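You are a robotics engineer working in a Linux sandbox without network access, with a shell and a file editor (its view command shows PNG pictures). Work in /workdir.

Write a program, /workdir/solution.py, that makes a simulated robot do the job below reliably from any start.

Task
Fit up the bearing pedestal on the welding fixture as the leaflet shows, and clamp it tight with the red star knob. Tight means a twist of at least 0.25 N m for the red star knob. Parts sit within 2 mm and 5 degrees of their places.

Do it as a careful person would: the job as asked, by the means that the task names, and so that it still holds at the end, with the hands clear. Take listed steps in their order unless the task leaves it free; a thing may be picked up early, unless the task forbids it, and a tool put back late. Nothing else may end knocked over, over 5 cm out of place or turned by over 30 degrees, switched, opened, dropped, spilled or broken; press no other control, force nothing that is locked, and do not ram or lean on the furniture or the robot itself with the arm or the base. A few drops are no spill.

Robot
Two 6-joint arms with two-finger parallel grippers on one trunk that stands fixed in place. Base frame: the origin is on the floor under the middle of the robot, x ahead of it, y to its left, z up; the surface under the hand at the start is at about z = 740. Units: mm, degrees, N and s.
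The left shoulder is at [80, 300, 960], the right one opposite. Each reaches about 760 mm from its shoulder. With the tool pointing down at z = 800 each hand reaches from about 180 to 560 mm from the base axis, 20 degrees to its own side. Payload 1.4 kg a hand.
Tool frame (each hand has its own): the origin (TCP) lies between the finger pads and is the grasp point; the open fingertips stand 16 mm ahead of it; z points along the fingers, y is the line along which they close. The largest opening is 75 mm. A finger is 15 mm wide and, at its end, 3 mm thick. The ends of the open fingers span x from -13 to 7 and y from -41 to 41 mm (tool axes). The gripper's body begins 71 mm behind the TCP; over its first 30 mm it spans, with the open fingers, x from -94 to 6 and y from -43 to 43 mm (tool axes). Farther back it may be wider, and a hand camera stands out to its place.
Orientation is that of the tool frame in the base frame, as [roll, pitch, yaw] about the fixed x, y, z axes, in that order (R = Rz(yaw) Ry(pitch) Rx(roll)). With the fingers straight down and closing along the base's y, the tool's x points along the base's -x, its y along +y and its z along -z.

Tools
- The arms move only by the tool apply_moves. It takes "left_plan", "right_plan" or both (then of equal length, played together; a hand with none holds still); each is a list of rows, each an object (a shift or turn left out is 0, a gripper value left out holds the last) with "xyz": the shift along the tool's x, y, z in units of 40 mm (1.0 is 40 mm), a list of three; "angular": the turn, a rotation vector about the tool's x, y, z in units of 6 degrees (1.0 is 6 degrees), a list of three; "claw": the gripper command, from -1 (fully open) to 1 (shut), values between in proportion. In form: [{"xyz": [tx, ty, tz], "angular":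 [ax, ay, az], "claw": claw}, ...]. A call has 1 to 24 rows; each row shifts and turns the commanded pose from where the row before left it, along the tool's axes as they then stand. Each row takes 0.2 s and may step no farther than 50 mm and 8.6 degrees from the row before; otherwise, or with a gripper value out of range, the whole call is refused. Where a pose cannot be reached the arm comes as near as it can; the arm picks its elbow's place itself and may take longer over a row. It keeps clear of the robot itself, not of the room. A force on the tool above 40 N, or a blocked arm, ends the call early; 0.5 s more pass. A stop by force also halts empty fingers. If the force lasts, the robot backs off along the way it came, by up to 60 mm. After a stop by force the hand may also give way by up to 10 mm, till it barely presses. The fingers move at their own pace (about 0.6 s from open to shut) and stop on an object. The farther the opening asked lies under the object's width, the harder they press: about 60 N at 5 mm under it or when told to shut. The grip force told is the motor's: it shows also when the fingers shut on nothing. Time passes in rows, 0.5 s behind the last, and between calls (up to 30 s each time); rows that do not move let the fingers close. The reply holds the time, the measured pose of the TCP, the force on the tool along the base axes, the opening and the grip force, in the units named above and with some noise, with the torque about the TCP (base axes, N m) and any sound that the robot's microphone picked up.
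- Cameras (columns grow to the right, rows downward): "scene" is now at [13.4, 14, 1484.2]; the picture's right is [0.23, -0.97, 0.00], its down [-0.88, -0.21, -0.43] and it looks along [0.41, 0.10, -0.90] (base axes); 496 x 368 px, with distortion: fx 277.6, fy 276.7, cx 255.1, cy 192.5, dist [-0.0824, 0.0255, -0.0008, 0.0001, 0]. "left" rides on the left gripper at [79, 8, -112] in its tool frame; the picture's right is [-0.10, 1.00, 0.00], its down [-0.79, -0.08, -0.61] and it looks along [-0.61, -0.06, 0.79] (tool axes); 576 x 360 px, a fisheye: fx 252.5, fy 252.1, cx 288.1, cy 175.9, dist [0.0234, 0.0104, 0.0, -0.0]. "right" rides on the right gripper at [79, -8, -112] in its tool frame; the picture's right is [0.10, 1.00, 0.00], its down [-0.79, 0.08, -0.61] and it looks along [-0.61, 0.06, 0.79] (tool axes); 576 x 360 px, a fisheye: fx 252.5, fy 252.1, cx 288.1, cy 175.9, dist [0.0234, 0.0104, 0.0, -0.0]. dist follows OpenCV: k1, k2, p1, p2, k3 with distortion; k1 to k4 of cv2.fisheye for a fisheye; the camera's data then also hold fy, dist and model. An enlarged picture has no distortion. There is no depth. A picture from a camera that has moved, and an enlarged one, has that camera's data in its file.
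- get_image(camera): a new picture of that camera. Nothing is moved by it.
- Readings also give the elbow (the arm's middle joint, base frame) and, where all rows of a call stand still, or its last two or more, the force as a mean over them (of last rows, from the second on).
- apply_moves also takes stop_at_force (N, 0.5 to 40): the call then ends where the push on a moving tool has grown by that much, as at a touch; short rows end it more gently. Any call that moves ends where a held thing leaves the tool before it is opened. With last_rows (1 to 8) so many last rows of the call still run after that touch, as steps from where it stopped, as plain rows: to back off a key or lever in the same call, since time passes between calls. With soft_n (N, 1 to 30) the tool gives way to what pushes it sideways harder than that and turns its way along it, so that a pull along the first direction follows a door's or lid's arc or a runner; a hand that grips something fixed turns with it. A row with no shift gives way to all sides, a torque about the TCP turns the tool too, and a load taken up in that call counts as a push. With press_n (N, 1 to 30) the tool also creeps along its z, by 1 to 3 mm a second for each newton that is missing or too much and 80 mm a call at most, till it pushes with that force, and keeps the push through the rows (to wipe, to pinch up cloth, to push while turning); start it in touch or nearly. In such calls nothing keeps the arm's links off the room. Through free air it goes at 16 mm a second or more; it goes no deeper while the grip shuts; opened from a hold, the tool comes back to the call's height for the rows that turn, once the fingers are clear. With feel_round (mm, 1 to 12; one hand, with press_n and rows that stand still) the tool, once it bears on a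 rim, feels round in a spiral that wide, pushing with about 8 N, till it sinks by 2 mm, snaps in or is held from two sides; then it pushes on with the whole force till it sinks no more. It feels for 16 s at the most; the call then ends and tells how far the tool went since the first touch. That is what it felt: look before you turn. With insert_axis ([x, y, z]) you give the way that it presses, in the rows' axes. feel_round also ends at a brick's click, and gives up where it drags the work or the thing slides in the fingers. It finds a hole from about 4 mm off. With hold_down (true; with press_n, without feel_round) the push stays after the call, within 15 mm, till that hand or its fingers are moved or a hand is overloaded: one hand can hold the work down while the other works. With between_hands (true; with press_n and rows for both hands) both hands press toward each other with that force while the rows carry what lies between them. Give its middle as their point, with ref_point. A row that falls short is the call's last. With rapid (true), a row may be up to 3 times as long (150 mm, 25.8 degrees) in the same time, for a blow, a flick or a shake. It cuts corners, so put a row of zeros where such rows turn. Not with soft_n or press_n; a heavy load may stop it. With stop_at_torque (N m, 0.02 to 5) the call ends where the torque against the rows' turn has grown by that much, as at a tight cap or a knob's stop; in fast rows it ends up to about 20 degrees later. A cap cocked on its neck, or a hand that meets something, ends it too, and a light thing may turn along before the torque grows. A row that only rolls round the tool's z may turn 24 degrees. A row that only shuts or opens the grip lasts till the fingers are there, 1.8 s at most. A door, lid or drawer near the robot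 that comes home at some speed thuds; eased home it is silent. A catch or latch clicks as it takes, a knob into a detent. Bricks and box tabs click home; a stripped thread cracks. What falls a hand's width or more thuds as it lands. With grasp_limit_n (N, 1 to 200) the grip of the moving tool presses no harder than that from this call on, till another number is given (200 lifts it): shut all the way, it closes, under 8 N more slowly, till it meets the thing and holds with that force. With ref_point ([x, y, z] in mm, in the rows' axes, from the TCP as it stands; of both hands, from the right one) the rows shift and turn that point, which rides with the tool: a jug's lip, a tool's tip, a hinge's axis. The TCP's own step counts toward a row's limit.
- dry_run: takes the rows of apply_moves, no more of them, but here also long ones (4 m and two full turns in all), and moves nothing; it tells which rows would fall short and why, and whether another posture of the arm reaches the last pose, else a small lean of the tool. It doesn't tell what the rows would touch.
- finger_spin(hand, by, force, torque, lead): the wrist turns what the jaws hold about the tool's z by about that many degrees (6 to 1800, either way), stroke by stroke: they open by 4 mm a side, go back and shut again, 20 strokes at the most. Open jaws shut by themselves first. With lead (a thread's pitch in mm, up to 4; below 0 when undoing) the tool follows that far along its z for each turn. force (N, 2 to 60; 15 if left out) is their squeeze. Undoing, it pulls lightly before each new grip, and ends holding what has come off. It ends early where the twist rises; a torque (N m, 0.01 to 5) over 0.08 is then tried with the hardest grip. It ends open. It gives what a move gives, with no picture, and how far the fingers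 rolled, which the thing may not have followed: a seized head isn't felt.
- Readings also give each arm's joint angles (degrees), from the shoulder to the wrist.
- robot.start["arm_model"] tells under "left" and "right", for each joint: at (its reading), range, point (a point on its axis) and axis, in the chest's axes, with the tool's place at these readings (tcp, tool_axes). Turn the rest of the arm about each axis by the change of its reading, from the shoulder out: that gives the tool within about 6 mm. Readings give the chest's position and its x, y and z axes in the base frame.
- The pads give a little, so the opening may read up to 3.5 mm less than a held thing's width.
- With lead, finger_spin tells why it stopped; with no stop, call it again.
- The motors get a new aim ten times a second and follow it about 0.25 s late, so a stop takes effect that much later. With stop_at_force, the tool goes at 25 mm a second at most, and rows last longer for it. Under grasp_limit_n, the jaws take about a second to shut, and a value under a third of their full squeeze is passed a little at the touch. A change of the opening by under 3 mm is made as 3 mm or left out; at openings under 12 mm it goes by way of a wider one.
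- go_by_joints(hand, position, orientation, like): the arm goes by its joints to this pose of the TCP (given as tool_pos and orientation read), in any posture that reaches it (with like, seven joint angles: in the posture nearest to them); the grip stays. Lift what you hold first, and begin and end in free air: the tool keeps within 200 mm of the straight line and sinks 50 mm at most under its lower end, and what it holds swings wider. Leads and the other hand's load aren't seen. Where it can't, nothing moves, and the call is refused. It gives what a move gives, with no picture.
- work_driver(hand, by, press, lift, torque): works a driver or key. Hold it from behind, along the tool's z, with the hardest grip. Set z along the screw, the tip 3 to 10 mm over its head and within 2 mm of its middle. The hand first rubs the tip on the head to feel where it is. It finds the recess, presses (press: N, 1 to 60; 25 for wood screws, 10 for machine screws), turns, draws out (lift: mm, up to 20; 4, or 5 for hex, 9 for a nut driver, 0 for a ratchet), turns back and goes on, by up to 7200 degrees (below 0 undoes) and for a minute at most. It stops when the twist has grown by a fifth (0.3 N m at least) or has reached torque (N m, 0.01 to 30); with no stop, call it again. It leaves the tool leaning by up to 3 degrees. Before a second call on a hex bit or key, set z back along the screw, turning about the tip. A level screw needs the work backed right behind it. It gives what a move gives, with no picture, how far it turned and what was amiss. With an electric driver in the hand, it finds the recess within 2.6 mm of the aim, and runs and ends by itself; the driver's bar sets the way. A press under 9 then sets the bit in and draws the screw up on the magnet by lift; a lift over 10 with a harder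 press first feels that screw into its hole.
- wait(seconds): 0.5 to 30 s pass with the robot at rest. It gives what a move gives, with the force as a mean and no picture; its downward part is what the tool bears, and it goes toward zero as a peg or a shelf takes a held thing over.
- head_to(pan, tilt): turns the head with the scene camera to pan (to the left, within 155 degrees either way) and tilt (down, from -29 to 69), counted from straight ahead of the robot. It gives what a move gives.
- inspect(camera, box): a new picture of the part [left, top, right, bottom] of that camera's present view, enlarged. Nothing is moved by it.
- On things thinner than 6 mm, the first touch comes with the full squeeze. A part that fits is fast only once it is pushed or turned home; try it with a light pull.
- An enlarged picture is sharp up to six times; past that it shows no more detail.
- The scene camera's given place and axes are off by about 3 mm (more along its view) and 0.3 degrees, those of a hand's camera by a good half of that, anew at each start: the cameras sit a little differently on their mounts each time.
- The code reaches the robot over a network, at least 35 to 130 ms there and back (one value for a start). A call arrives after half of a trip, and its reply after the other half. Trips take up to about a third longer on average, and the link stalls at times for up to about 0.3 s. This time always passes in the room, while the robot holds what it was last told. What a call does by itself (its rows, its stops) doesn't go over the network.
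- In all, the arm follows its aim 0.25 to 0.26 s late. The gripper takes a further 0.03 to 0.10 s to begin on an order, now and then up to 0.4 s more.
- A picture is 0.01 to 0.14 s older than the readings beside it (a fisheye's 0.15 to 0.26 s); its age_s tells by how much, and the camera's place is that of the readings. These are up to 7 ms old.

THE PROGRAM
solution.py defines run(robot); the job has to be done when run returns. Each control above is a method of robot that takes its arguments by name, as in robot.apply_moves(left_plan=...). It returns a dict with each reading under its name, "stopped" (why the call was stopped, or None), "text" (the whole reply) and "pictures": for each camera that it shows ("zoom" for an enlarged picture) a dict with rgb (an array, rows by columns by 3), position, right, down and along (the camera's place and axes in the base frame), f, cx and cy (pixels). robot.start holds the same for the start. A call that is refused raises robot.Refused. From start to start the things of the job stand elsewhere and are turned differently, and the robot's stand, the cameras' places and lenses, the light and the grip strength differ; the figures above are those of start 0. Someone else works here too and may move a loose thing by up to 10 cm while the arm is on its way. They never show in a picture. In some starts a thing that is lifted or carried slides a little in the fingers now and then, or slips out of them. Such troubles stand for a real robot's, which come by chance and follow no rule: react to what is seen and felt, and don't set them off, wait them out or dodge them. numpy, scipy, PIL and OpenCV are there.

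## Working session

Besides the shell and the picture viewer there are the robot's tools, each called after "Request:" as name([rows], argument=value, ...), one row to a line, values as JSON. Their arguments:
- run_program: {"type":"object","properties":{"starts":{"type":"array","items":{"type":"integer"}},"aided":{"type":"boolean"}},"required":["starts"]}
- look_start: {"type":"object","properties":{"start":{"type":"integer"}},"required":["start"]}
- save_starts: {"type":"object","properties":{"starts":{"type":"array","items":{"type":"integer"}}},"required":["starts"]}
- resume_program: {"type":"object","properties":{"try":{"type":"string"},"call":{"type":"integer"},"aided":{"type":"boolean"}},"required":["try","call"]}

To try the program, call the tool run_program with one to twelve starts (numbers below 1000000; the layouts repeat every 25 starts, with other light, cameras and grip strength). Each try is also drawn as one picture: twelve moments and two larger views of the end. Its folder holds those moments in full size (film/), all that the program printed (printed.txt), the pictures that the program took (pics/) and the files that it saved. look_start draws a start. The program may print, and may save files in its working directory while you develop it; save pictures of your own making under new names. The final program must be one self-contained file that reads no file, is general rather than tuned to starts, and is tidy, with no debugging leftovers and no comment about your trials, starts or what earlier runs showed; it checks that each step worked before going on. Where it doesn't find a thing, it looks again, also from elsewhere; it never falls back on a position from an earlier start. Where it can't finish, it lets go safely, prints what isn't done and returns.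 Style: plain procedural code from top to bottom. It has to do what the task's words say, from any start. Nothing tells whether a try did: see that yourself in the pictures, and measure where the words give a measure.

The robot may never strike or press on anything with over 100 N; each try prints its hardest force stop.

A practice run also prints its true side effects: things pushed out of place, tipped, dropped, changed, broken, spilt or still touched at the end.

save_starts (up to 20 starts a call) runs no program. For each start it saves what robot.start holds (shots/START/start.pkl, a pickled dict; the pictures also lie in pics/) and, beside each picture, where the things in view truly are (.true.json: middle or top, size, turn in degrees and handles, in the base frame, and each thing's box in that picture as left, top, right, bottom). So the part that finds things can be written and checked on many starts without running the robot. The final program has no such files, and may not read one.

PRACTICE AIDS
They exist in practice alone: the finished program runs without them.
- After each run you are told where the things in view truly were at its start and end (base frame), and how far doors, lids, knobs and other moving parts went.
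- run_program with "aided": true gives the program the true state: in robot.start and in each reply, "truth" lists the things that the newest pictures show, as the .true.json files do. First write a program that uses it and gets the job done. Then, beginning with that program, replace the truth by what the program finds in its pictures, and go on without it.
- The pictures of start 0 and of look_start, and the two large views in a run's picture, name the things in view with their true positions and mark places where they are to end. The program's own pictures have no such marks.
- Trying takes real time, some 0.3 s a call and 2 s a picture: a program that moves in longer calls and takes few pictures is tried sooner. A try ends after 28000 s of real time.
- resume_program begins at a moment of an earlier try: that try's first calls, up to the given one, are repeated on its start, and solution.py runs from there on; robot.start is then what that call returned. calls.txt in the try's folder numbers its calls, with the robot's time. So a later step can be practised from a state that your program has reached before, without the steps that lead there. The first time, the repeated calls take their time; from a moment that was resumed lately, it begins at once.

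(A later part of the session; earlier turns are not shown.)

```bash
cd /workdir/dev; cat kin.py track.py find.py
```

```text
# ---------------------------------------------------------------- the arms

SIDE = {"left": 1.0, "right": -1.0}
UPPER_ARM, FOREARM, ELBOW_BEND, WRIST_LINK = 264.0, 252.2, 13.74, 74.0
WRIST_TO_TCP = np.array([44.0, 0.0, 166.7])
JOINT_LOW = np.array([-148.0, -88.0, 2.0, -88.0, 2.0, -118.0])
JOINT_HIGH = np.array([173.0, 118.0, 175.0, 88.0, 178.0, 118.0])
DOWN = np.diag([-1.0, 1.0, -1.0])


def tool_pose(p, yaw=0.0, tilt=0.0):
    """Fingers down and closing level, swung by tilt towards the heading yaw."""
    return pose(p, turn((0, 0, yaw)) @ turn((0, -tilt, 0)) @ DOWN)


def tipped(hand, T, angle):
    """Poses (..., 4, 4) tipped about their origins, so that what points down swings away from the shoulder."""
    out = T[..., :3, 3] - (60.0, 300.0 * SIDE[hand], 0.0)
    turns = unit(np.cross(out, (0, 0, 1))) * np.asarray(angle)[..., None]
    R = Rotation.from_rotvec(turns.reshape(-1, 3), degrees=True).as_matrix().reshape(*turns.shape, 3)
    T = np.array(np.broadcast_to(T, (*turns.shape[:-1], 4, 4)))
    T[..., :3, :3] = R @ T[..., :3, :3]
    return T


def joints_for(hand, T, offsets=0.0):
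    """Joint readings for tool poses (..., 4, 4), and how many degrees they keep from their limits."""
    R, side = T[..., :3, :3], SIDE[hand]
    wrist = T[..., :3, 3] - R @ WRIST_TO_TCP - (60.0, 300.0 * side, 960.0)
    swing = np.arctan2(wrist[..., 1], wrist[..., 0])
    out = np.stack([np.cos(swing), np.sin(swing), 0 * swing], -1)
    left = np.stack([-np.sin(swing), np.cos(swing), 0 * swing], -1)
    z = R[..., 2]
    pitch = np.pi - np.arctan2((z * out).sum(-1), -z[..., 2])
    lean = np.arcsin(np.clip((z * left).sum(-1), -1, 1))
    roll = np.arctan2(-(R[..., 0] * left).sum(-1), (R[..., 1] * left).sum(-1))
    r = np.hypot(wrist[..., 0], wrist[..., 1]) - 20.0 - WRIST_LINK * np.sin(pitch)
    h = wrist[..., 2] - WRIST_LINK * np.cos(pitch)
    c = (r * r + h * h - UPPER_ARM**2 - FOREARM**2) / (2 * UPPER_ARM * FOREARM)
    bend = np.arccos(np.clip(c, -1, 0.985))
    shoulder = np.arctan2(r, h) - np.arctan2(FOREARM * np.sin(bend), UPPER_ARM + FOREARM * np.cos(bend))
    q = np.degrees(np.stack([-side * swing, shoulder, bend, pitch - shoulder - bend, side * lean, side * roll], -1))
    q += np.subtract((0, 0, ELBOW_BEND, -ELBOW_BEND, 90, 0), offsets)
    room = np.minimum(q - JOINT_LOW, JOINT_HIGH - q).min(-1)
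    return q, np.minimum(room, np.degrees(bend) - 13 - 200 * np.maximum(c - 0.985, 0))


def tool_at(hand, q):
    """The tool's pose at these joint angles."""
    side = SIDE[hand]
    links = [((60, 300 * side, 960), (0, 0, -side), q[0]), ((20, 0, 0), (0, 1, 0), q[1]),
             ((0, 0, UPPER_ARM), (0, 1, 0), q[2] - ELBOW_BEND), ((0, 0, FOREARM), (0, 1, 0), q[3] + ELBOW_BEND),
             ((0, 0, WRIST_LINK), (-side, 0, 0), q[4] - 90), ((0, 0, 0), (0, 0, -side), q[5])]
    T = np.eye(4)
    for shift, axis, angle in links:
        T = T @ pose(shift, turn(np.multiply(axis, angle)))
    return T @ pose(WRIST_TO_TCP)


# ---------------------------------------------------------------- the gripper, in the tool's frame

# Sections of a finger from its tip back: z, the span in x, and the span in y outside the opening.
FINGER = np.array([[16, -4.2, 6.1, 0.0, 2.7], [12, -7.7, 6.4, 0.0, 3.3], [2, -16.5, 6.6, 0.0, 5.0],
                   [-10, -27.8, 6.4, 0.8, 7.2], [-25, -40.9, 6.8, 1.6, 12.9], [-42, -56.1, 6.9, 2.6, 20.0],
                   [-56, -92.0, 8.0, 3.0, 25.0]])
# Boxes round the carriage, the body, the camera's stalk, the camera and the wrist: x, y and z spans.
HAND_BOXES = [((-96, 11), (-63, 63), (-87, -56)), ((-75, -13), (-31, 31), (-150, -87)),
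              ((-13, 70), (-14, 14), (-126, -110)), ((69, 97), (-22, 22), (-131, -102)),
              ((-135, 0), (-50, 50), (-240, -150))]
CARRIAGE = [prism(oblong(103, 124, -42.5), -85, -58)]


def fingers(opening):
    solids = []
    for side in (1, -1):
        cuts = [np.column_stack([[x0, x1, x1, x0], side * (opening / 2 + np.array([y0, y0, y1, y1]))])[::side]
                for _, x0, x1, y0, y1 in FINGER]
        solids += [prism(cuts[k + 1], FINGER[k + 1, 0], FINGER[k, 0], narrowed=cuts[k], rims=(0, k == 0))
                   for k in range(len(cuts) - 1)]
    return solids


def finger_section(z):
    return [np.interp(-z, -FINGER[:, 0], column) for column in FINGER.T[1:]]


@functools.cache
def hand_points(opening):
    """Points all over the gripper, for testing what it would touch."""
    points = []
    for z in np.arange(16, -57, -4):
        x0, x1, y0, y1 = finger_section(z)
        points += [(x, side * (opening / 2 + y), z)
                   for x in np.linspace(x0, x1, int((x1 - x0) / 8) + 3) for y in (y0, y1) for side in (1, -1)]
    for box, spacing in zip(HAND_BOXES, (7.5, 12, 10, 10, 25)):
        axes = [np.linspace(a, b, int((b - a) / spacing) + 2) for a, b in box]
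        block = np.stack(np.meshgrid(*axes), -1).reshape(-1, 3)
        points += list(block[((block == block.min(0)) | (block == block.max(0)))[:, [0, 2]].any(1)])
    return np.array(points, np.float32)
# ---------------------------------------------------------------- keeping track
# One Kalman filter holds where the things are and how each arm's readings err: the set of its
# base, the offsets of its joints, and a small rest that changes as it moves. The fixture, as
# the scene camera first shows it, defines the frame.

BASE_DOUBT = [9, 7, 5, 0.7, 0.7, 0.9]
JOINT_DOUBT = [0.8, 0.8, 1.0, 2.5, 2.5, 3.0]
REST_DOUBT = np.array([0.8, 0.8, 0.8, 0.2, 0.2, 0.2])
BACKLASH = np.array([0.155, 0.05, 0.015, 0.03, 0.1, 0.055])
FIT_DOUBT = np.diag([0.12, 0.12, 0.12, 0.08, 0.08, 0.08]) ** 2
SLOT = {hand: slice(18 * k, 18 * k + 18) for k, hand in enumerate(SIDE)}
SLOT.update({name: slice(36 + 6 * k, 42 + 6 * k) for k, name in enumerate(THINGS)})

arms = {}
where = {}
doubt = np.zeros((36 + 6 * len(THINGS),) * 2)


def set_doubt(name, spread):
    doubt[SLOT[name]] = doubt[:, SLOT[name]] = 0
    doubt[SLOT[name], SLOT[name]] = spread


def roundly(name, spread):
    """The covariance without the turn that does not show on a round thing."""
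    keep = np.r_[np.ones(5), PERIOD[name] > 0]
    return spread * np.outer(keep, keep)


def believe(name, T, spread):
    """Notes a thing's pose: in the tool's frame while a hand holds it."""
    where[name] = T
    set_doubt(name, roundly(name, spread))


def reading_in(reply, hand):
    return pose(reply[hand + "_tool_pos"], Rotation.from_euler("xyz", reply[hand + "_orientation"], degrees=True).as_matrix())


def begin_tracking(start):
    where.clear()
    for hand in SIDE:
        reading = reading_in(start, hand)
        mount = inv(reading) @ camera_pose(start["pictures"][hand])
        arms[hand] = dict(joints=joints_for(hand, reading)[0], error=np.zeros(18), mount=mount,
                          lens=start["pictures"][hand], holds=None, parked=False, aim=None, slack=np.zeros(6))
        set_doubt(hand, np.diag(np.r_[BASE_DOUBT, JOINT_DOUBT, REST_DOUBT]) ** 2)
    take_in(start)


def take_in(reply, ways=None):
    """Notes a reply's readings; ways holds the joint readings that a hand was led through."""
    for hand, arm in arms.items():
        q = joints_for(hand, reading_in(reply, hand))[0]
        way = (ways or {}).get(hand, [q])
        for step in np.diff([arm["joints"], *(way + (q - way[-1]))], axis=0):
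            arm["slack"] = np.clip(arm["slack"] - step, -BACKLASH, BACKLASH)
        kept = np.exp(-norm(q - arm["joints"]) / 40 - 0.03)
        rest = slice(SLOT[hand].stop - 6, SLOT[hand].stop)
        arm["error"][12:] *= kept
        doubt[rest] *= kept
        doubt[:, rest] *= kept
        doubt[rest, rest] += np.diag((1 - kept**2) * REST_DOUBT**2)
        arm.update(joints=q, opening=reply[hand + "_opening"], torque=np.array(reply[hand + "_torque"]),
                   force=np.array(reply.get(hand + "_mean force", reply[hand + "_ft_force"])))


def base_error(hand, error):
    shoulder = pose((60, 300 * SIDE[hand], 960))
    return nudged(shoulder, error[:6]) @ inv(shoulder)


def true_tool(hand, q=None, error=None):
    """Where the tool truly is at these joint readings; by default at the present ones."""
    q = arms[hand]["joints"] + arms[hand]["slack"] if q is None else q
    error = arms[hand]["error"] if error is None else error
    return nudged(base_error(hand, error) @ tool_at(hand, q + error[6:12]), error[12:])


def joints_to_reach(hand, T):
    """Joint readings that truly bring the tool to these poses, and their room to the limits."""
    error = arms[hand]["error"]
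    return joints_for(hand, inv(base_error(hand, error)) @ T @ inv(nudged(np.eye(4), error[12:])), error[6:12])


def true_camera(hand, error=None):
    return true_tool(hand, error=error) @ arms[hand]["mount"]


def place_of(name):
    for hand, arm in arms.items():
        if arm["holds"] == name:
            return true_tool(hand) @ where[name]
    return where[name]


def solids_except(*names):
    return [solid for name in where if name not in names for solid in placed(MODEL[name], place_of(name))]


def screens_for(name, eye):
    """Everything that may hide a thing, in the frame of a camera."""
    hands = [solid for hand, arm in arms.items() if not arm["parked"]
             for solid in placed(fingers(arm["opening"]) + CARRIAGE, true_tool(hand))]
    return placed(solids_except(name) + hands, inv(eye))


def shown(hand, name, eye, screens):
    """The part of a thing's edges that a hand's camera would see from there."""
    seen_as = inv(eye) @ place_of(name)
    free, whole = (len(visible_edges(arms[hand]["lens"], MODEL[name], seen_as, s, margin=m)[0])
                   for s, m in ((screens, 3), ((), -1000)))
    return free / max(whole, 1)


def observe(hand, name, pics, upset=None):
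    """Fits a thing in a hand camera's pictures and updates the filter. Tells whether it is there; None if hidden.

    upset is the covariance of a move that the thing may have made since it was last seen."""
    arm, eye = arms[hand], true_camera(hand)
    guess, screens = inv(eye) @ place_of(name), screens_for(name, eye)
    if shown(hand, name, eye, screens) < 0.15:
        return None
    H = np.zeros((6, len(doubt)))
    H[:, SLOT[name]] = np.eye(6)
    if arm["holds"] != name:
        H[:, SLOT[hand]] = np.transpose([100 * step_between(guess, inv(true_camera(hand, arm["error"] + d)) @ where[name])
                                         for d in 0.01 * np.eye(18)])
    spread, moved = H @ doubt @ H.T + FIT_DOUBT, np.zeros((6, 6))
    seen_as, info, share = locate(pics, MODEL[name], guess, spread, screens)
    for scale, fair in ((1, 1.0), (4, 0.68)):
        if upset is not None and share < fair:
            again = locate(pics, MODEL[name], guess, spread + scale * roundly(name, upset), screens)
            if again[2] > share + 0.02 * scale:
                (seen_as, info, share), moved = again, scale * roundly(name, upset)
    say('  see', hand, name, round(share, 2), step_between(guess, seen_as), 'UP' * int(moved.any()), hush=len(pics) < 2)
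    if share < 0.5:
        return False
    spread += moved
    doubt[SLOT[name], SLOT[name]] += moved
    gain = doubt @ H.T @ np.linalg.inv(spread)
    change = gain @ step_between(guess, seen_as)
    doubt[:] -= gain @ (spread - np.linalg.inv(np.linalg.inv(spread) + info)) @ gain.T
    for other in arms:
        arms[other]["error"] += change[SLOT[other]]
    for other in where:
        where[other] = nudged(where[other], change[SLOT[other]])
    return True
# ---------------------------------------------------------------- finding things on the table


def corners_of(solid):
    return solid["edges"][:, :6].reshape(-1, 3)


def stitched(tiles, f=900.0):
    """Enlarged pictures from one place, joined into one."""
    rims = np.array([[(u - t["cx"]) / t["f"], (v - t["cy"]) / t["f"]]
                     for t in tiles for u, v in ((0, 0), t["rgb"].shape[1::-1])]) * f
    low, size = rims.min(0), np.ptp(rims, axis=0).astype(int)
    rgb = np.zeros((size[1], size[0], 3), np.uint8)
    for t in tiles:
        k = f / t["f"]
        shift = np.array([[k, 0, -k * t["cx"] - low[0]], [0, k, -k * t["cy"] - low[1]]])
        cv2.warpAffine(t["rgb"], shift, tuple(size), rgb, cv2.INTER_LINEAR, cv2.BORDER_TRANSPARENT)
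    return dict(rgb=rgb, f=f, cx=-low[0], cy=-low[1])


def likeness(pic, colour):
    """How much each pixel looks like that colour, taking the commonest one for the table's grey."""
    if "hues" not in pic:
        logs = np.log(cv2.blur(pic["rgb"], (3, 3)).astype(np.float32) + 4)
        logs -= np.median(logs[pic["rgb"].any(2)], 0)
        pic["hues"] = logs @ np.float32([[1, 0, 0], [-1, 1, 1], [0, -1, 0]])
    return np.exp(-0.5 * (((pic["hues"] - np.float32(colour[0])) / np.float32(colour[1])) ** 2).sum(2))


def uncovered(pic, screens):
    """Mask of the pixels that these solids, given in the camera's frame, leave free."""
    free = np.ones(pic["rgb"].shape[:2], np.uint8)
    for P in map(corners_of, screens):
        if P[:, 2].min() > 10:
            cv2.fillConvexPoly(free, cv2.convexHull(np.round(project(pic, P)).astype(np.int32)), 0)
    return free


def find_on_table(pic, eye, model, colour, period, attitude, solids, area):
    """The best fit of a model that rests on the table in that attitude: its merit and its pose."""
    corners = carry(attitude, np.vstack([corners_of(s) for s in model]))
    middle, size = (corners.min(0) + corners.max(0)) / 2, np.ptp(corners[:, :2], axis=0).max()
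    lying = pose((-middle[0], -middle[1], 0)) @ attitude
    screens = placed(solids, inv(eye))
    free = uncovered(pic, screens)
    step, slack = (6.0, 6) if size > 70 else (2.0, 2)
    x, y = np.meshgrid(np.arange(*area[0], step), np.arange(*area[1], step))
    at = project(pic, carry(inv(eye), np.dstack([x, y, np.full_like(x, TABLE + middle[2])]))).astype(np.float32)
    patch = cv2.GaussianBlur(cv2.remap(likeness(pic, colour) * free, at, None, cv2.INTER_LINEAR), (0, 0), size / step / 5)
    likely = patch > max(0.04, 0.25 * patch.max())
    spots, patch = np.column_stack([x[likely], y[likely], np.full(likely.sum(), TABLE)]), patch[likely]
    maps = edge_maps(pic, slack) * free
    districts = np.round(spots[:, 0] / 120) * 100 + np.round(spots[:, 1] / 120)
    guesses = []
    for district in np.unique(districts):
        here = districts == district
        centre = spots[here].mean(0)
        for yaw in np.arange(0, max(period, 1), np.degrees(2.5 * step / size)):
            seen_as = inv(eye) @ flat_pose(*centre, yaw) @ lying
            points, along = (a[::len(a) // 70 + 1] for a in visible_edges(pic, model, seen_as, spacing=size / 25)[:2])
            if len(points) > 12:
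                P = carry(seen_as, points) + ((spots[here] - centre) @ eye[:3, :3])[:, None]
                score = edge_score(maps, project(pic, P), across(pic, seen_as, points, along)[1]) + 0.15 * patch[here]
                guesses.append((score.max(), *spots[here][score.argmax()], yaw, patch[here][score.argmax()]))
    spread = spread_of((step, step, 1), (0.3, 0.3, 4 if period else 0.1), inv(lying))
    best = 0.0, None
    for _, x, y, z, yaw, strength in sorted(guesses, reverse=True)[:5]:
        seen_as, _, share = locate([pic], model, inv(eye) @ flat_pose(x, y, z, yaw) @ lying, spread, screens)
        best = max(best, (share + 0.5 * min(strength, 0.3), eye @ seen_as), key=lambda fit: fit[0])
    return best
```

```bash
cd /workdir/dev; cat plan.py move.py
```

```text
# ---------------------------------------------------------------- planning

MAP_CORNER, MAP_SIZE = np.array([-200.0, -1000.0]), (1200, 2000)
LIFT = 45.0


def upper_faces(solid):
    """The corners of a solid, or, where its outline stands on end, those of each face that looks up."""
    if abs(solid["into"][2, 2]) > 0.3:
        return [corners_of(solid)]
    e = solid["edges"]
    depth = solid["into"][2, :3] * (solid["hi"][2] - solid["lo"][2] + 0.3)
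    rims = e[(e[:, 8] > 0.05) & (np.abs(e[:, 9:12] @ unit(depth)) > 0.99)]
    return [np.array([a, b, a - inward, b - inward])
            for a, b, inward in zip(rims[:, :3], rims[:, 3:6], rims[:, 9:12] * norm(depth))]


def height_map(*left_out):
    """The height of everything that stands on the bench, in cells of one millimetre."""
    heights = np.full(MAP_SIZE, TABLE, np.float32)
    held = [arm["holds"] for arm in arms.values()]
    solids = solids_except(*left_out, *held) + (placed(FITTINGS, where["fixture"]) if "fixture" in where else [])
    for P in sorted((face for solid in solids for face in upper_faces(solid)), key=lambda P: P[:, 2].max()):
        cells = np.round(P[:, :2] - MAP_CORNER).astype(np.int32)
        cv2.fillConvexPoly(heights, cv2.convexHull(cells[:, ::-1].copy()), float(P[:, 2].max()))
    return heights


def widened(heights, margin):
    return cv2.dilate(heights, cv2.getStructuringElement(cv2.MORPH_ELLIPSE, (2 * margin + 1, 2 * margin + 1)))


def headroom(heights, poses, points):
    """For each tool pose, how far the lowest of its points keeps above the map."""
    P = points @ poses[:, :3, :3].transpose(0, 2, 1).astype(np.float32) + poses[:, None, :3, 3].astype(np.float32)
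    i, j = ((P[..., k] - MAP_CORNER[k] + 0.5).astype(int).clip(0, MAP_SIZE[k] - 1) for k in (0, 1))
    return (P[..., 2] - heights[i, j]).min(1)


def grips(at, heading, width, tips, tilts, cost=0.0, plays=(8, 3), rolls=(0,)):
    """Ways to pinch a part at a point, with the fingertips reaching down to the height tips."""
    z = np.arange(16, -25, -0.5)
    x0, x1 = finger_section(z)[:2]
    outline = np.column_stack([np.r_[x0, x1, np.linspace(x0[0], x1[0], 20)], np.zeros(2 * len(z) + 20), np.r_[z, z, [16] * 20]])
    found = []
    for tilt in tilts:
        swung = carry(tool_pose((0, 0, 0), 0, tilt), outline)
        rise = swung[:, 2].min() + at[2] - tips
        band = swung[np.abs(swung[:, 2] - rise) < 0.6, 0]
        level = tool_pose((-(band.min() + band.max()) / 2, 0, -rise), 0, tilt)
        found += [dict(tool=flat_pose(*at, heading) @ pose(R=turn((roll, 0, 0))) @ level, width=width, tips=tips,
                       opening=min(width + 2 * play, 75), cost=cost + ((tilt - 10) / 25) ** 2 + 0.7 * k + abs(roll) / 2)
                  for k, play in enumerate(plays) for roll in rolls]
    return found


FORWARD, ANY_TILT = range(0, 51, 5), range(-30, 51, 5)
PIN_GRIPS = grips((0, 0, 23), 0, 24, 18.5, FORWARD) + grips((0, 0, 34), 0, 12, 28, FORWARD, 2)
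SIDE_PLATE_GRIPS = grips((0, 0, 48), 90, 47, 42, FORWARD, plays=(1.5,))
WEB_GRIPS = ([g for tips in (35, 38, 40) for g in grips((0, 0, tips / 2 + 24), 0, 6, tips, ANY_TILT, 3 + (tips - 35) / 4, (3.3,))]
             + grips((0, 0, 38), 90, 58, 26, ANY_TILT, 0, (6,)))


def plate_grips(offsets):
    return [g for x in offsets for tips, cost, rolls in ((-7, 0, (0, -6, 6)), (1, 2, (0,)))
            for g in grips((x, 0, 3.5), 0, 58, tips, ANY_TILT, cost + abs(x) / 25, (7,), rolls)]


GRIPS = {
    "first pin": PIN_GRIPS, "second pin": PIN_GRIPS, "foot plate": plate_grips((-56, -48, -17, -10, 0, 10, 17, 48, 56)),
    "first side plate": SIDE_PLATE_GRIPS, "second side plate": SIDE_PLATE_GRIPS,
    "first web": WEB_GRIPS, "second web": WEB_GRIPS, "top plate": plate_grips((-10, 0, 10)),
    "boss": grips((0, 0, 15), 0, 34, 7.5, FORWARD) + grips((0, 0, 18), 0, 34, 14, FORWARD, 2),
    "pad": grips((0, 0, 6.5), 0, 40, 2, FORWARD),
    "knob": grips((0, 0, 19.5), 0, 42, 7, FORWARD, plays=(12, 6)) + grips((0, 0, 22), 0, 42, 15, FORWARD, 2, (12, 6)),
}
# Grips that are good enough to fetch a part out of a corner or from afar.
FETCHING_GRIPS = {"top plate": grips((24, 0, 3.5), 90, 32, 1, FORWARD, 2, (3,)),
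                  "pad": grips((6, 0, 7), 0, 40, 4, FORWARD, 2, (2,)),
                  "knob": [g for heading, width in ((0, 42), (30, 46.6))
                           for g in grips((0, 0, 22), heading, width, 15, range(0, 61, 5), 3, (6, 2.5))]}
# The heights over its seat at which a part meets a rim that it has to get past.
RIMS = {"first pin": [16.6], "second pin": [16.6], "foot plate": [STUD_TOP - 10, 17.4], "first side plate": [5.5],
        "second side plate": [5.5], "first web": [48, 23.8], "second web": [48, 23.8], "top plate": [STUD_TOP - 64, 5.5],
        "boss": [STUD_TOP - 65.4, 5.3], "pad": [STUD_TOP - 86.5], "knob": [STUD_TOP - 96.4]}
# The parts that guide another one, from a height over its seat downward.
SIDE_PLATES = {"first side plate": 48, "second side plate": 48}
HOSTS = {"first side plate": {"foot plate": 6}, "second side plate": {"foot plate": 6}, "first web": SIDE_PLATES,
         "second web": SIDE_PLATES, "top plate": SIDE_PLATES, "boss": {"top plate": 6}}


ALL_ROUND = np.array([flat_pose(0, 0, 0, yaw) for yaw in range(0, 360, 10)])


def alike(name):
    """The turns that leave a part looking the same."""
    return ALL_ROUND[::PERIOD[name] // 10 or 1]


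def clearance_maps(name):
    heights = height_map(name)
    return widened(heights, 1), widened(heights, 6)


def access(hand, part_poses, options, rise, maps, tip=8.0):
    """The cost of each grip on the part in each of its poses: infinite where the hand cannot get there.

    The hand must also reach the pose that is higher by rise, for which it may tip by some degrees."""
    tools = part_poses[:, None] @ np.array([g["tool"] for g in options])
    upright, leaning = (joints_to_reach(hand, tipped(hand, raised(tools, rise), a))[1] for a in (0.0, tip))
    room = np.minimum(joints_to_reach(hand, tools)[1], np.maximum(upright, np.minimum(leaning, 2.1)))
    cost = np.where(room > 2, 12 / (np.abs(room) + 2) + np.clip(2 - upright, 0, 30) / 10, np.inf)
    openings = np.array([g["opening"] for g in options])
    for opening in set(openings):
        k = np.isfinite(cost) & (openings == opening)
        if k.any():
            tight, wide = (headroom(heights, tools[k], hand_points(opening)) for heights in maps)
            cost[k] += np.where(tight > 0.4, 1.5 * (wide < 0.4), np.inf)
    return cost


def seat_access(hand, name, options, maps):
    """The poses that a part may have in its seat, and the cost of each grip there."""
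    seats = where["fixture"] @ SEATS[name] @ (ALL_ROUND if name == "knob" else alike(name))
    cost = access(hand, seats, options, RIMS[name][0] + 10, maps, 8.0 if name in ("foot plate", "top plate") else 1.5)
    if name == "knob":
        cost = np.max([np.roll(cost, k, 0) for k in range(7)], 0)
    return seats, cost


def best_transfer(name, options, maps, stop=None):
    """The cheapest way for one hand to take a part to its seat, or to a stop on the table, without letting go."""
    best = dict(cost=np.inf)
    turns = alike(name)
    for hand in SIDE:
        take = access(hand, where[name] @ turns, options, LIFT, maps)
        if stop is None:
            targets, put = seat_access(hand, name, options, maps)
        else:
            targets, put = stop @ turns, access(hand, stop @ turns, options, LIFT, maps)
        total = take.min(0) + put.min(0) + [g["cost"] for g in options]
        k = total.argmin()
        if total[k] < best["cost"]:
            turned = turns[take[:, k].argmin()]
            best = dict(options[k], cost=total[k], hand=hand, tool=turned @ options[k]["tool"],
                        target=targets[put[:, k].argmin()] @ inv(turned), direct=stop is None)
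    return best


def stops_for(name, heights):
    """Poses on the bare table, well within reach, where there is room for a part."""
    radius = max(norm(corners_of(solid)[:, :2], axis=1).max() for solid in MODEL[name])
    room = cv2.distanceTransform((heights <= TABLE).astype(np.uint8), cv2.DIST_L2, 5)
    return np.array([flat_pose(x, y, TABLE, yaw) for x in range(260, 561, 30) for y in range(-300, 301, 30)
                     if room[int(x - MAP_CORNER[0]), int(y - MAP_CORNER[1])] > radius + 15
                     for yaw in np.arange(0, PERIOD[name] or 1, 20)])


def plan_transfer(name):
    """How to take a part to its seat, or else to a place on the table from where that can be done."""
    maps = clearance_maps(name)
    best = best_transfer(name, GRIPS[name], maps)
    if best["cost"] < 9 or name in HOMES["rack"]:
        return best
    options, turns = GRIPS[name] + FETCHING_GRIPS.get(name, []), alike(name)
    stops = stops_for(name, maps[0])
    total = np.zeros(len(stops))
    for first_leg, choice in ((True, options), (False, GRIPS[name])):
        costs = np.full(len(stops), np.inf)
        for hand in SIDE:
            end = access(hand, where[name] @ turns, choice, LIFT, maps) if first_leg else seat_access(hand, name, choice, maps)[1]
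            fixed = end.min(0) + [g["cost"] for g in choice]
            usable = [k for k in np.argsort(fixed) if np.isfinite(fixed[k]) and choice[k]["tips"] > 0][:6]
            if usable:
                free = access(hand, (stops[:, None] @ turns).reshape(-1, 4, 4), [choice[k] for k in usable], LIFT, maps)
                costs = np.minimum(costs, (free + fixed[usable]).reshape(len(stops), -1).min(1))
        total += costs
    return best_transfer(name, options, maps, stops[total.argmin()]) if total.min() + 2 < best["cost"] else best


def resting_place(hand):
    """Where a hand can set down what it holds: a plate's own place in its holder, or else the bare table."""
    name = arms[hand]["holds"]
    maps = clearance_maps(name)
    homes = [where[holder] @ HOMES[holder][name] for holder in HOMES if name in HOMES[holder] and holder in where]
    grip = dict(arms[hand]["grip"], tool=inv(where[name]))
    for places in (homes, [] if name in HOMES["rack"] else stops_for(name, maps[0])):
        if len(places):
            poses = (np.array(places)[:, None] @ alike(name)).reshape(-1, 4, 4)
            cost = access(hand, poses, [grip], 20, maps)[:, 0]
            if np.isfinite(cost.min()):
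                return poses[cost.argmin()]
    return None
# ---------------------------------------------------------------- moving and looking

STILL = [{}, {}]
JOINT_STEPS = np.array([6, 4, 4, 6, 7, 8])
# Ways in which a thing may have moved unseen: along what it stands on, anyhow, and over the edge of its tabs.
SHOVED = spread_of((3, 3, 0.1), (0.1, 0.1, 3))
UNSETTLED = spread_of(2.0, 3.0)
LEANING = spread_of(0.1, (6, 0.1, 0.1), pose((0, 0, 5.5)))


class Setback(Exception):
    """A step did not work out."""


def aim_of(hand):
    """The joint readings that the arm would show if nothing held it back."""
    return arms[hand]["joints"] if arms[hand]["aim"] is None else arms[hand]["aim"]


def steer(robot, hand, way, touching=False, **options):
    """Takes the arm's aim through these joint readings and lets it come to rest. Tells why it stopped early."""
    tools = [tool_at(hand, q) for q in [aim_of(hand), *way]]
    steps = [step_between(A, B) for A, B in zip(tools, tools[1:])]
    rows = [{"xyz": (s[:3] / 40).tolist(), "angular": (s[3:] / 6).tolist()} for s in steps]
    for k in range(0, len(rows), 22):
        last = k + 22 >= len(rows)
        reply = robot.apply_moves(**{hand + "_plan": rows[k:k + 22] + STILL * last}, **options)
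        take_in(reply, None if reply["stopped"] else {hand: way[k:k + 22]})
        if reply["stopped"]:
            break
    arms[hand].update(aim=way[-1] if touching and not reply["stopped"] else None, parked=False)
    return reply["stopped"]


def leaned(hand, T, point=np.eye(4)):
    """A pose for a frame that rides with the tool, tipped outward as far as the arm needs to reach it."""
    tries = tipped(hand, T, np.arange(30.0))
    room = joints_to_reach(hand, tries @ inv(point))[1]
    return tries[np.argmax(np.minimum(room, 2.0) - 0.01 * np.arange(30))]


def line_between(A, B, pace):
    """Poses along a straight line from A to B, so many millimetres apart."""
    d = gap(A, B)
    n = int(max(norm(d[:3]) / pace, norm(d[3:]) / 5)) + 1
    return [shifted(A, d * k / n) for k in range(1, n + 1)]


def line_to(hand, goals, pace):
    """Joint readings that take the arm's aim straight to each goal in turn."""
    corners = [true_tool(hand, aim_of(hand)), *goals]
    poses = [leaned(hand, T) for A, B in zip(corners, corners[1:]) for T in line_between(A, B, pace)]
    return list(joints_to_reach(hand, np.array(poses))[0])


def eased(hand, way, pace=30.0):
    """The way on from the arm's aim, cut into rows that start and end gently."""
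    way = np.array([aim_of(hand), *way])
    tools = [tool_at(hand, q) for q in way]
    steps = np.array([gap(A, B) for A, B in zip(tools, tools[1:])])
    effort = np.max([norm(steps[:, :3], axis=1) / pace, norm(steps[:, 3:], axis=1) / 6.5,
                     (np.abs(np.diff(way, axis=0)) / JOINT_STEPS).max(1)], axis=0)
    done, marks = np.r_[0, np.cumsum(effort + 1e-6)], [0.0]
    while marks[-1] < done[-1]:
        marks.append(marks[-1] + min(1, 0.5 + 0.4 * marks[-1], 0.25 + 0.25 * (done[-1] - marks[-1])))
    return list(np.column_stack([np.interp(marks[1:], done, column) for column in way.T]))


def glide(robot, hand, goal, pace=10.0):
    if steer(robot, hand, eased(hand, line_to(hand, [goal], 5), pace)):
        raise Setback(f"the {hand} hand met something")


def set_opening(robot, hand, opening, **options):
    take_in(robot.apply_moves(**{hand + "_plan": [{"claw": float(1 - opening / 37.5)}] + STILL}, **options))


def travel(robot, hand, goal, opening=None):
    """Goes straight up, across at a height that clears everything, and straight down to the goal."""
    arm, start = arms[hand], true_tool(hand)
    if opening is None and norm(gap(start, goal)[[0, 1, 3, 4, 5]]) < 12:
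        return glide(robot, hand, goal)
    heights = np.maximum(widened(height_map(), 14), TABLE + 50)
    points = hand_points(round(max(arm["opening"], opening or 0)))
    if arm["holds"]:
        e = np.vstack([solid["edges"] for solid in placed(MODEL[arm["holds"]], where[arm["holds"]])])
        points = np.vstack([points, e[:, :3], (e[:, :3] + e[:, 3:6]) / 2])
    crossings = []
    for level in np.arange(min(start[2, 3], goal[2, 3]), 1060, 12):
        up, over = (raised(T, max(level - T[2, 3], 0)) for T in (start, goal))
        ends = [joints_to_reach(hand, leaned(hand, T))[0].clip(JOINT_LOW + 2, JOINT_HIGH - 2) for T in (up, over)]
        way = np.linspace(*ends, int(np.abs(ends[1] - ends[0]).max() / 2) + 2)
        crossings.append((headroom(heights, np.array([true_tool(hand, q) for q in way]), points).min(), up, way))
        if crossings[-1][0] > 18:
            break
    _, up, way = max(crossings, key=lambda crossing: crossing[0])
    if up[2, 3] > start[2, 3] + 3:
        glide(robot, hand, up, 20)
    if opening is not None:
        set_opening(robot, hand, opening)
    if steer(robot, hand, eased(hand, way)):
        raise Setback(f"the {hand} arm was stopped on its way")
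    if norm(gap(true_tool(hand), goal)[:3]) > 6:
        glide(robot, hand, goal, 14)


def park(robot, hand):
    if not arms[hand]["parked"]:
        travel(robot, hand, tool_pose((90, 640 * SIDE[hand], 1000), 85 * SIDE[hand], 10))
        arms[hand]["parked"] = True


def close_up(robot, camera, lens, eye, points):
    """An enlarged picture of these points."""
    uv = project(lens, carry(inv(eye), points))
    size = np.array(lens["rgb"].shape[1::-1]) - 1.0
    middle, half = (uv.min(0) + uv.max(0)) / 2, np.maximum(np.ptp(uv, axis=0) / 2, 45)
    middle = middle.clip(45, size - 45)
    box = np.r_[np.maximum(middle - half, 0), np.minimum(middle + half, size)]
    return robot.inspect(camera=camera, box=box.round().tolist())["pictures"]["zoom"]


def outline_of(name, T, margin):
    P = carry(T, np.vstack([corners_of(solid) for solid in MODEL[name]]))
    return np.vstack([P + d for d in margin * np.vstack([np.eye(3), -np.eye(3)])])


def faces(hand, name):
    """Whether a thing is near, and well within the view of that hand's camera."""
    P = carry(inv(true_camera(hand)), place_of(name)[:3, 3])
    return norm(P) < 450 and P[2] > 0.5 * norm(P) and abs(P[1]) < 0.7 * norm(P)


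def look(robot, hand, upsets=None, focus=None):
    """Takes pictures with a hand's camera and fits the large things in view, then those named in upsets.

    Each name comes with the way in which the thing may have moved. Tells for each whether it is there."""
    arm = arms[hand]
    for _ in range(2):
        pics = [robot.get_image(camera=hand)["pictures"][hand]]
        found = [observe(hand, name, pics) for name in ("fixture", "rack") if name in where and faces(hand, name)]
        if any(found) or False not in found:
            break
        take_in(robot.wait(seconds=0.5))
    if not upsets:
        return {}
    if focus is None:
        focus = np.vstack([outline_of(name, place_of(name), 10) for name in upsets])
    pics.insert(0, close_up(robot, hand, arm["lens"], true_camera(hand), focus))
    if arm["holds"] in upsets:
        name = arm["holds"]
        doubt[SLOT[name], SLOT[name]] += roundly(name, spread_of(0.2, (0.3, 0.7, 0.3), inv(where[name])))
    return {name: observe(hand, name, pics, upset) for name, upset in upsets.items()}


def sliding(name):
    """How a held part may have moved: slid down, and swung about the line between the fingers."""
    return spread_of((0.7, 0.7, 4), 1.0) + spread_of(1.0, (1, 5, 1), inv(where[name]))


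def viewpoints(hand, name):
    """Tool poses over a thing from which the hand's camera shows most of it, from several sides."""
    x, y, _ = where[name][:3, 3]
    heading = np.degrees(np.arctan2(y - 300 * SIDE[hand], x - 60))
    heights, views = widened(height_map(), 20), []
    for swing in (0, -45, 45):
        tools = np.array([leaned(hand, tool_pose((x, y, where[name][2, 3] + rise), heading + swing, 5))
                          for rise in range(70, 171, 20)])
        usable = (headroom(heights, tools, hand_points(75)) > 10) & (joints_to_reach(hand, tools)[1] > 1)
        for k, T in enumerate(tools[usable]):
            eye = T @ arms[hand]["mount"]
            views.append((shown(hand, name, eye, placed(solids_except(name), inv(eye))) - 0.05 * k, swing, T))
    best = {swing: T for _, swing, T in sorted(views, key=lambda view: view[0])}
    return list(best.values())


def make_out(robot, hand, name, upset):
    """Looks at a thing that is not held, if need be from other sides. Forgets it if it is not there."""
    if look(robot, hand, {name: upset})[name]:
        return
    for T in viewpoints(hand, name):
        travel(robot, hand, T)
        if look(robot, hand, {name: upset})[name]:
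            return
    del where[name]
    raise Setback(f"the {name} is not where it was")


def calibrate(robot, hand):
    """Finds the camera's mount from the fingers, and the arm's errors from views of the fixture."""
    arm = arms[hand]
    set_opening(robot, hand, 60)
    shoulder = np.array([60, 300 * SIDE[hand], 950])
    toward = (where["fixture"][:3, 3] - shoulder) * (1, 1, 0)
    heading = np.degrees(np.arctan2(toward[1], toward[0]))
    for k, (back, swing, tilt) in enumerate(((170, 0, 15), (110, -40, 30), (110, 40, 0))):
        spot = shoulder + unit(toward) * min(norm(toward) - back, 420 + 2 * tilt)
        travel(robot, hand, tool_pose(spot, heading + swing, tilt))
        if k == 0:
            tips = carry(true_tool(hand), [(0, -50, 25), (0, 50, 25), (0, -50, -25), (0, 50, -25)])
            pic = close_up(robot, hand, arm["lens"], true_camera(hand), tips)
            seen_as, _, share = locate([pic], fingers(arm["opening"])[:5] + fingers(arm["opening"])[6:11], inv(arm["mount"]),
                                       spread_of(2.2, 0.12, arm["mount"]), placed(CARRIAGE, inv(arm["mount"])))
            if share > 0.4:
                arm["mount"] = inv(seen_as)
        look(robot, hand)
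```

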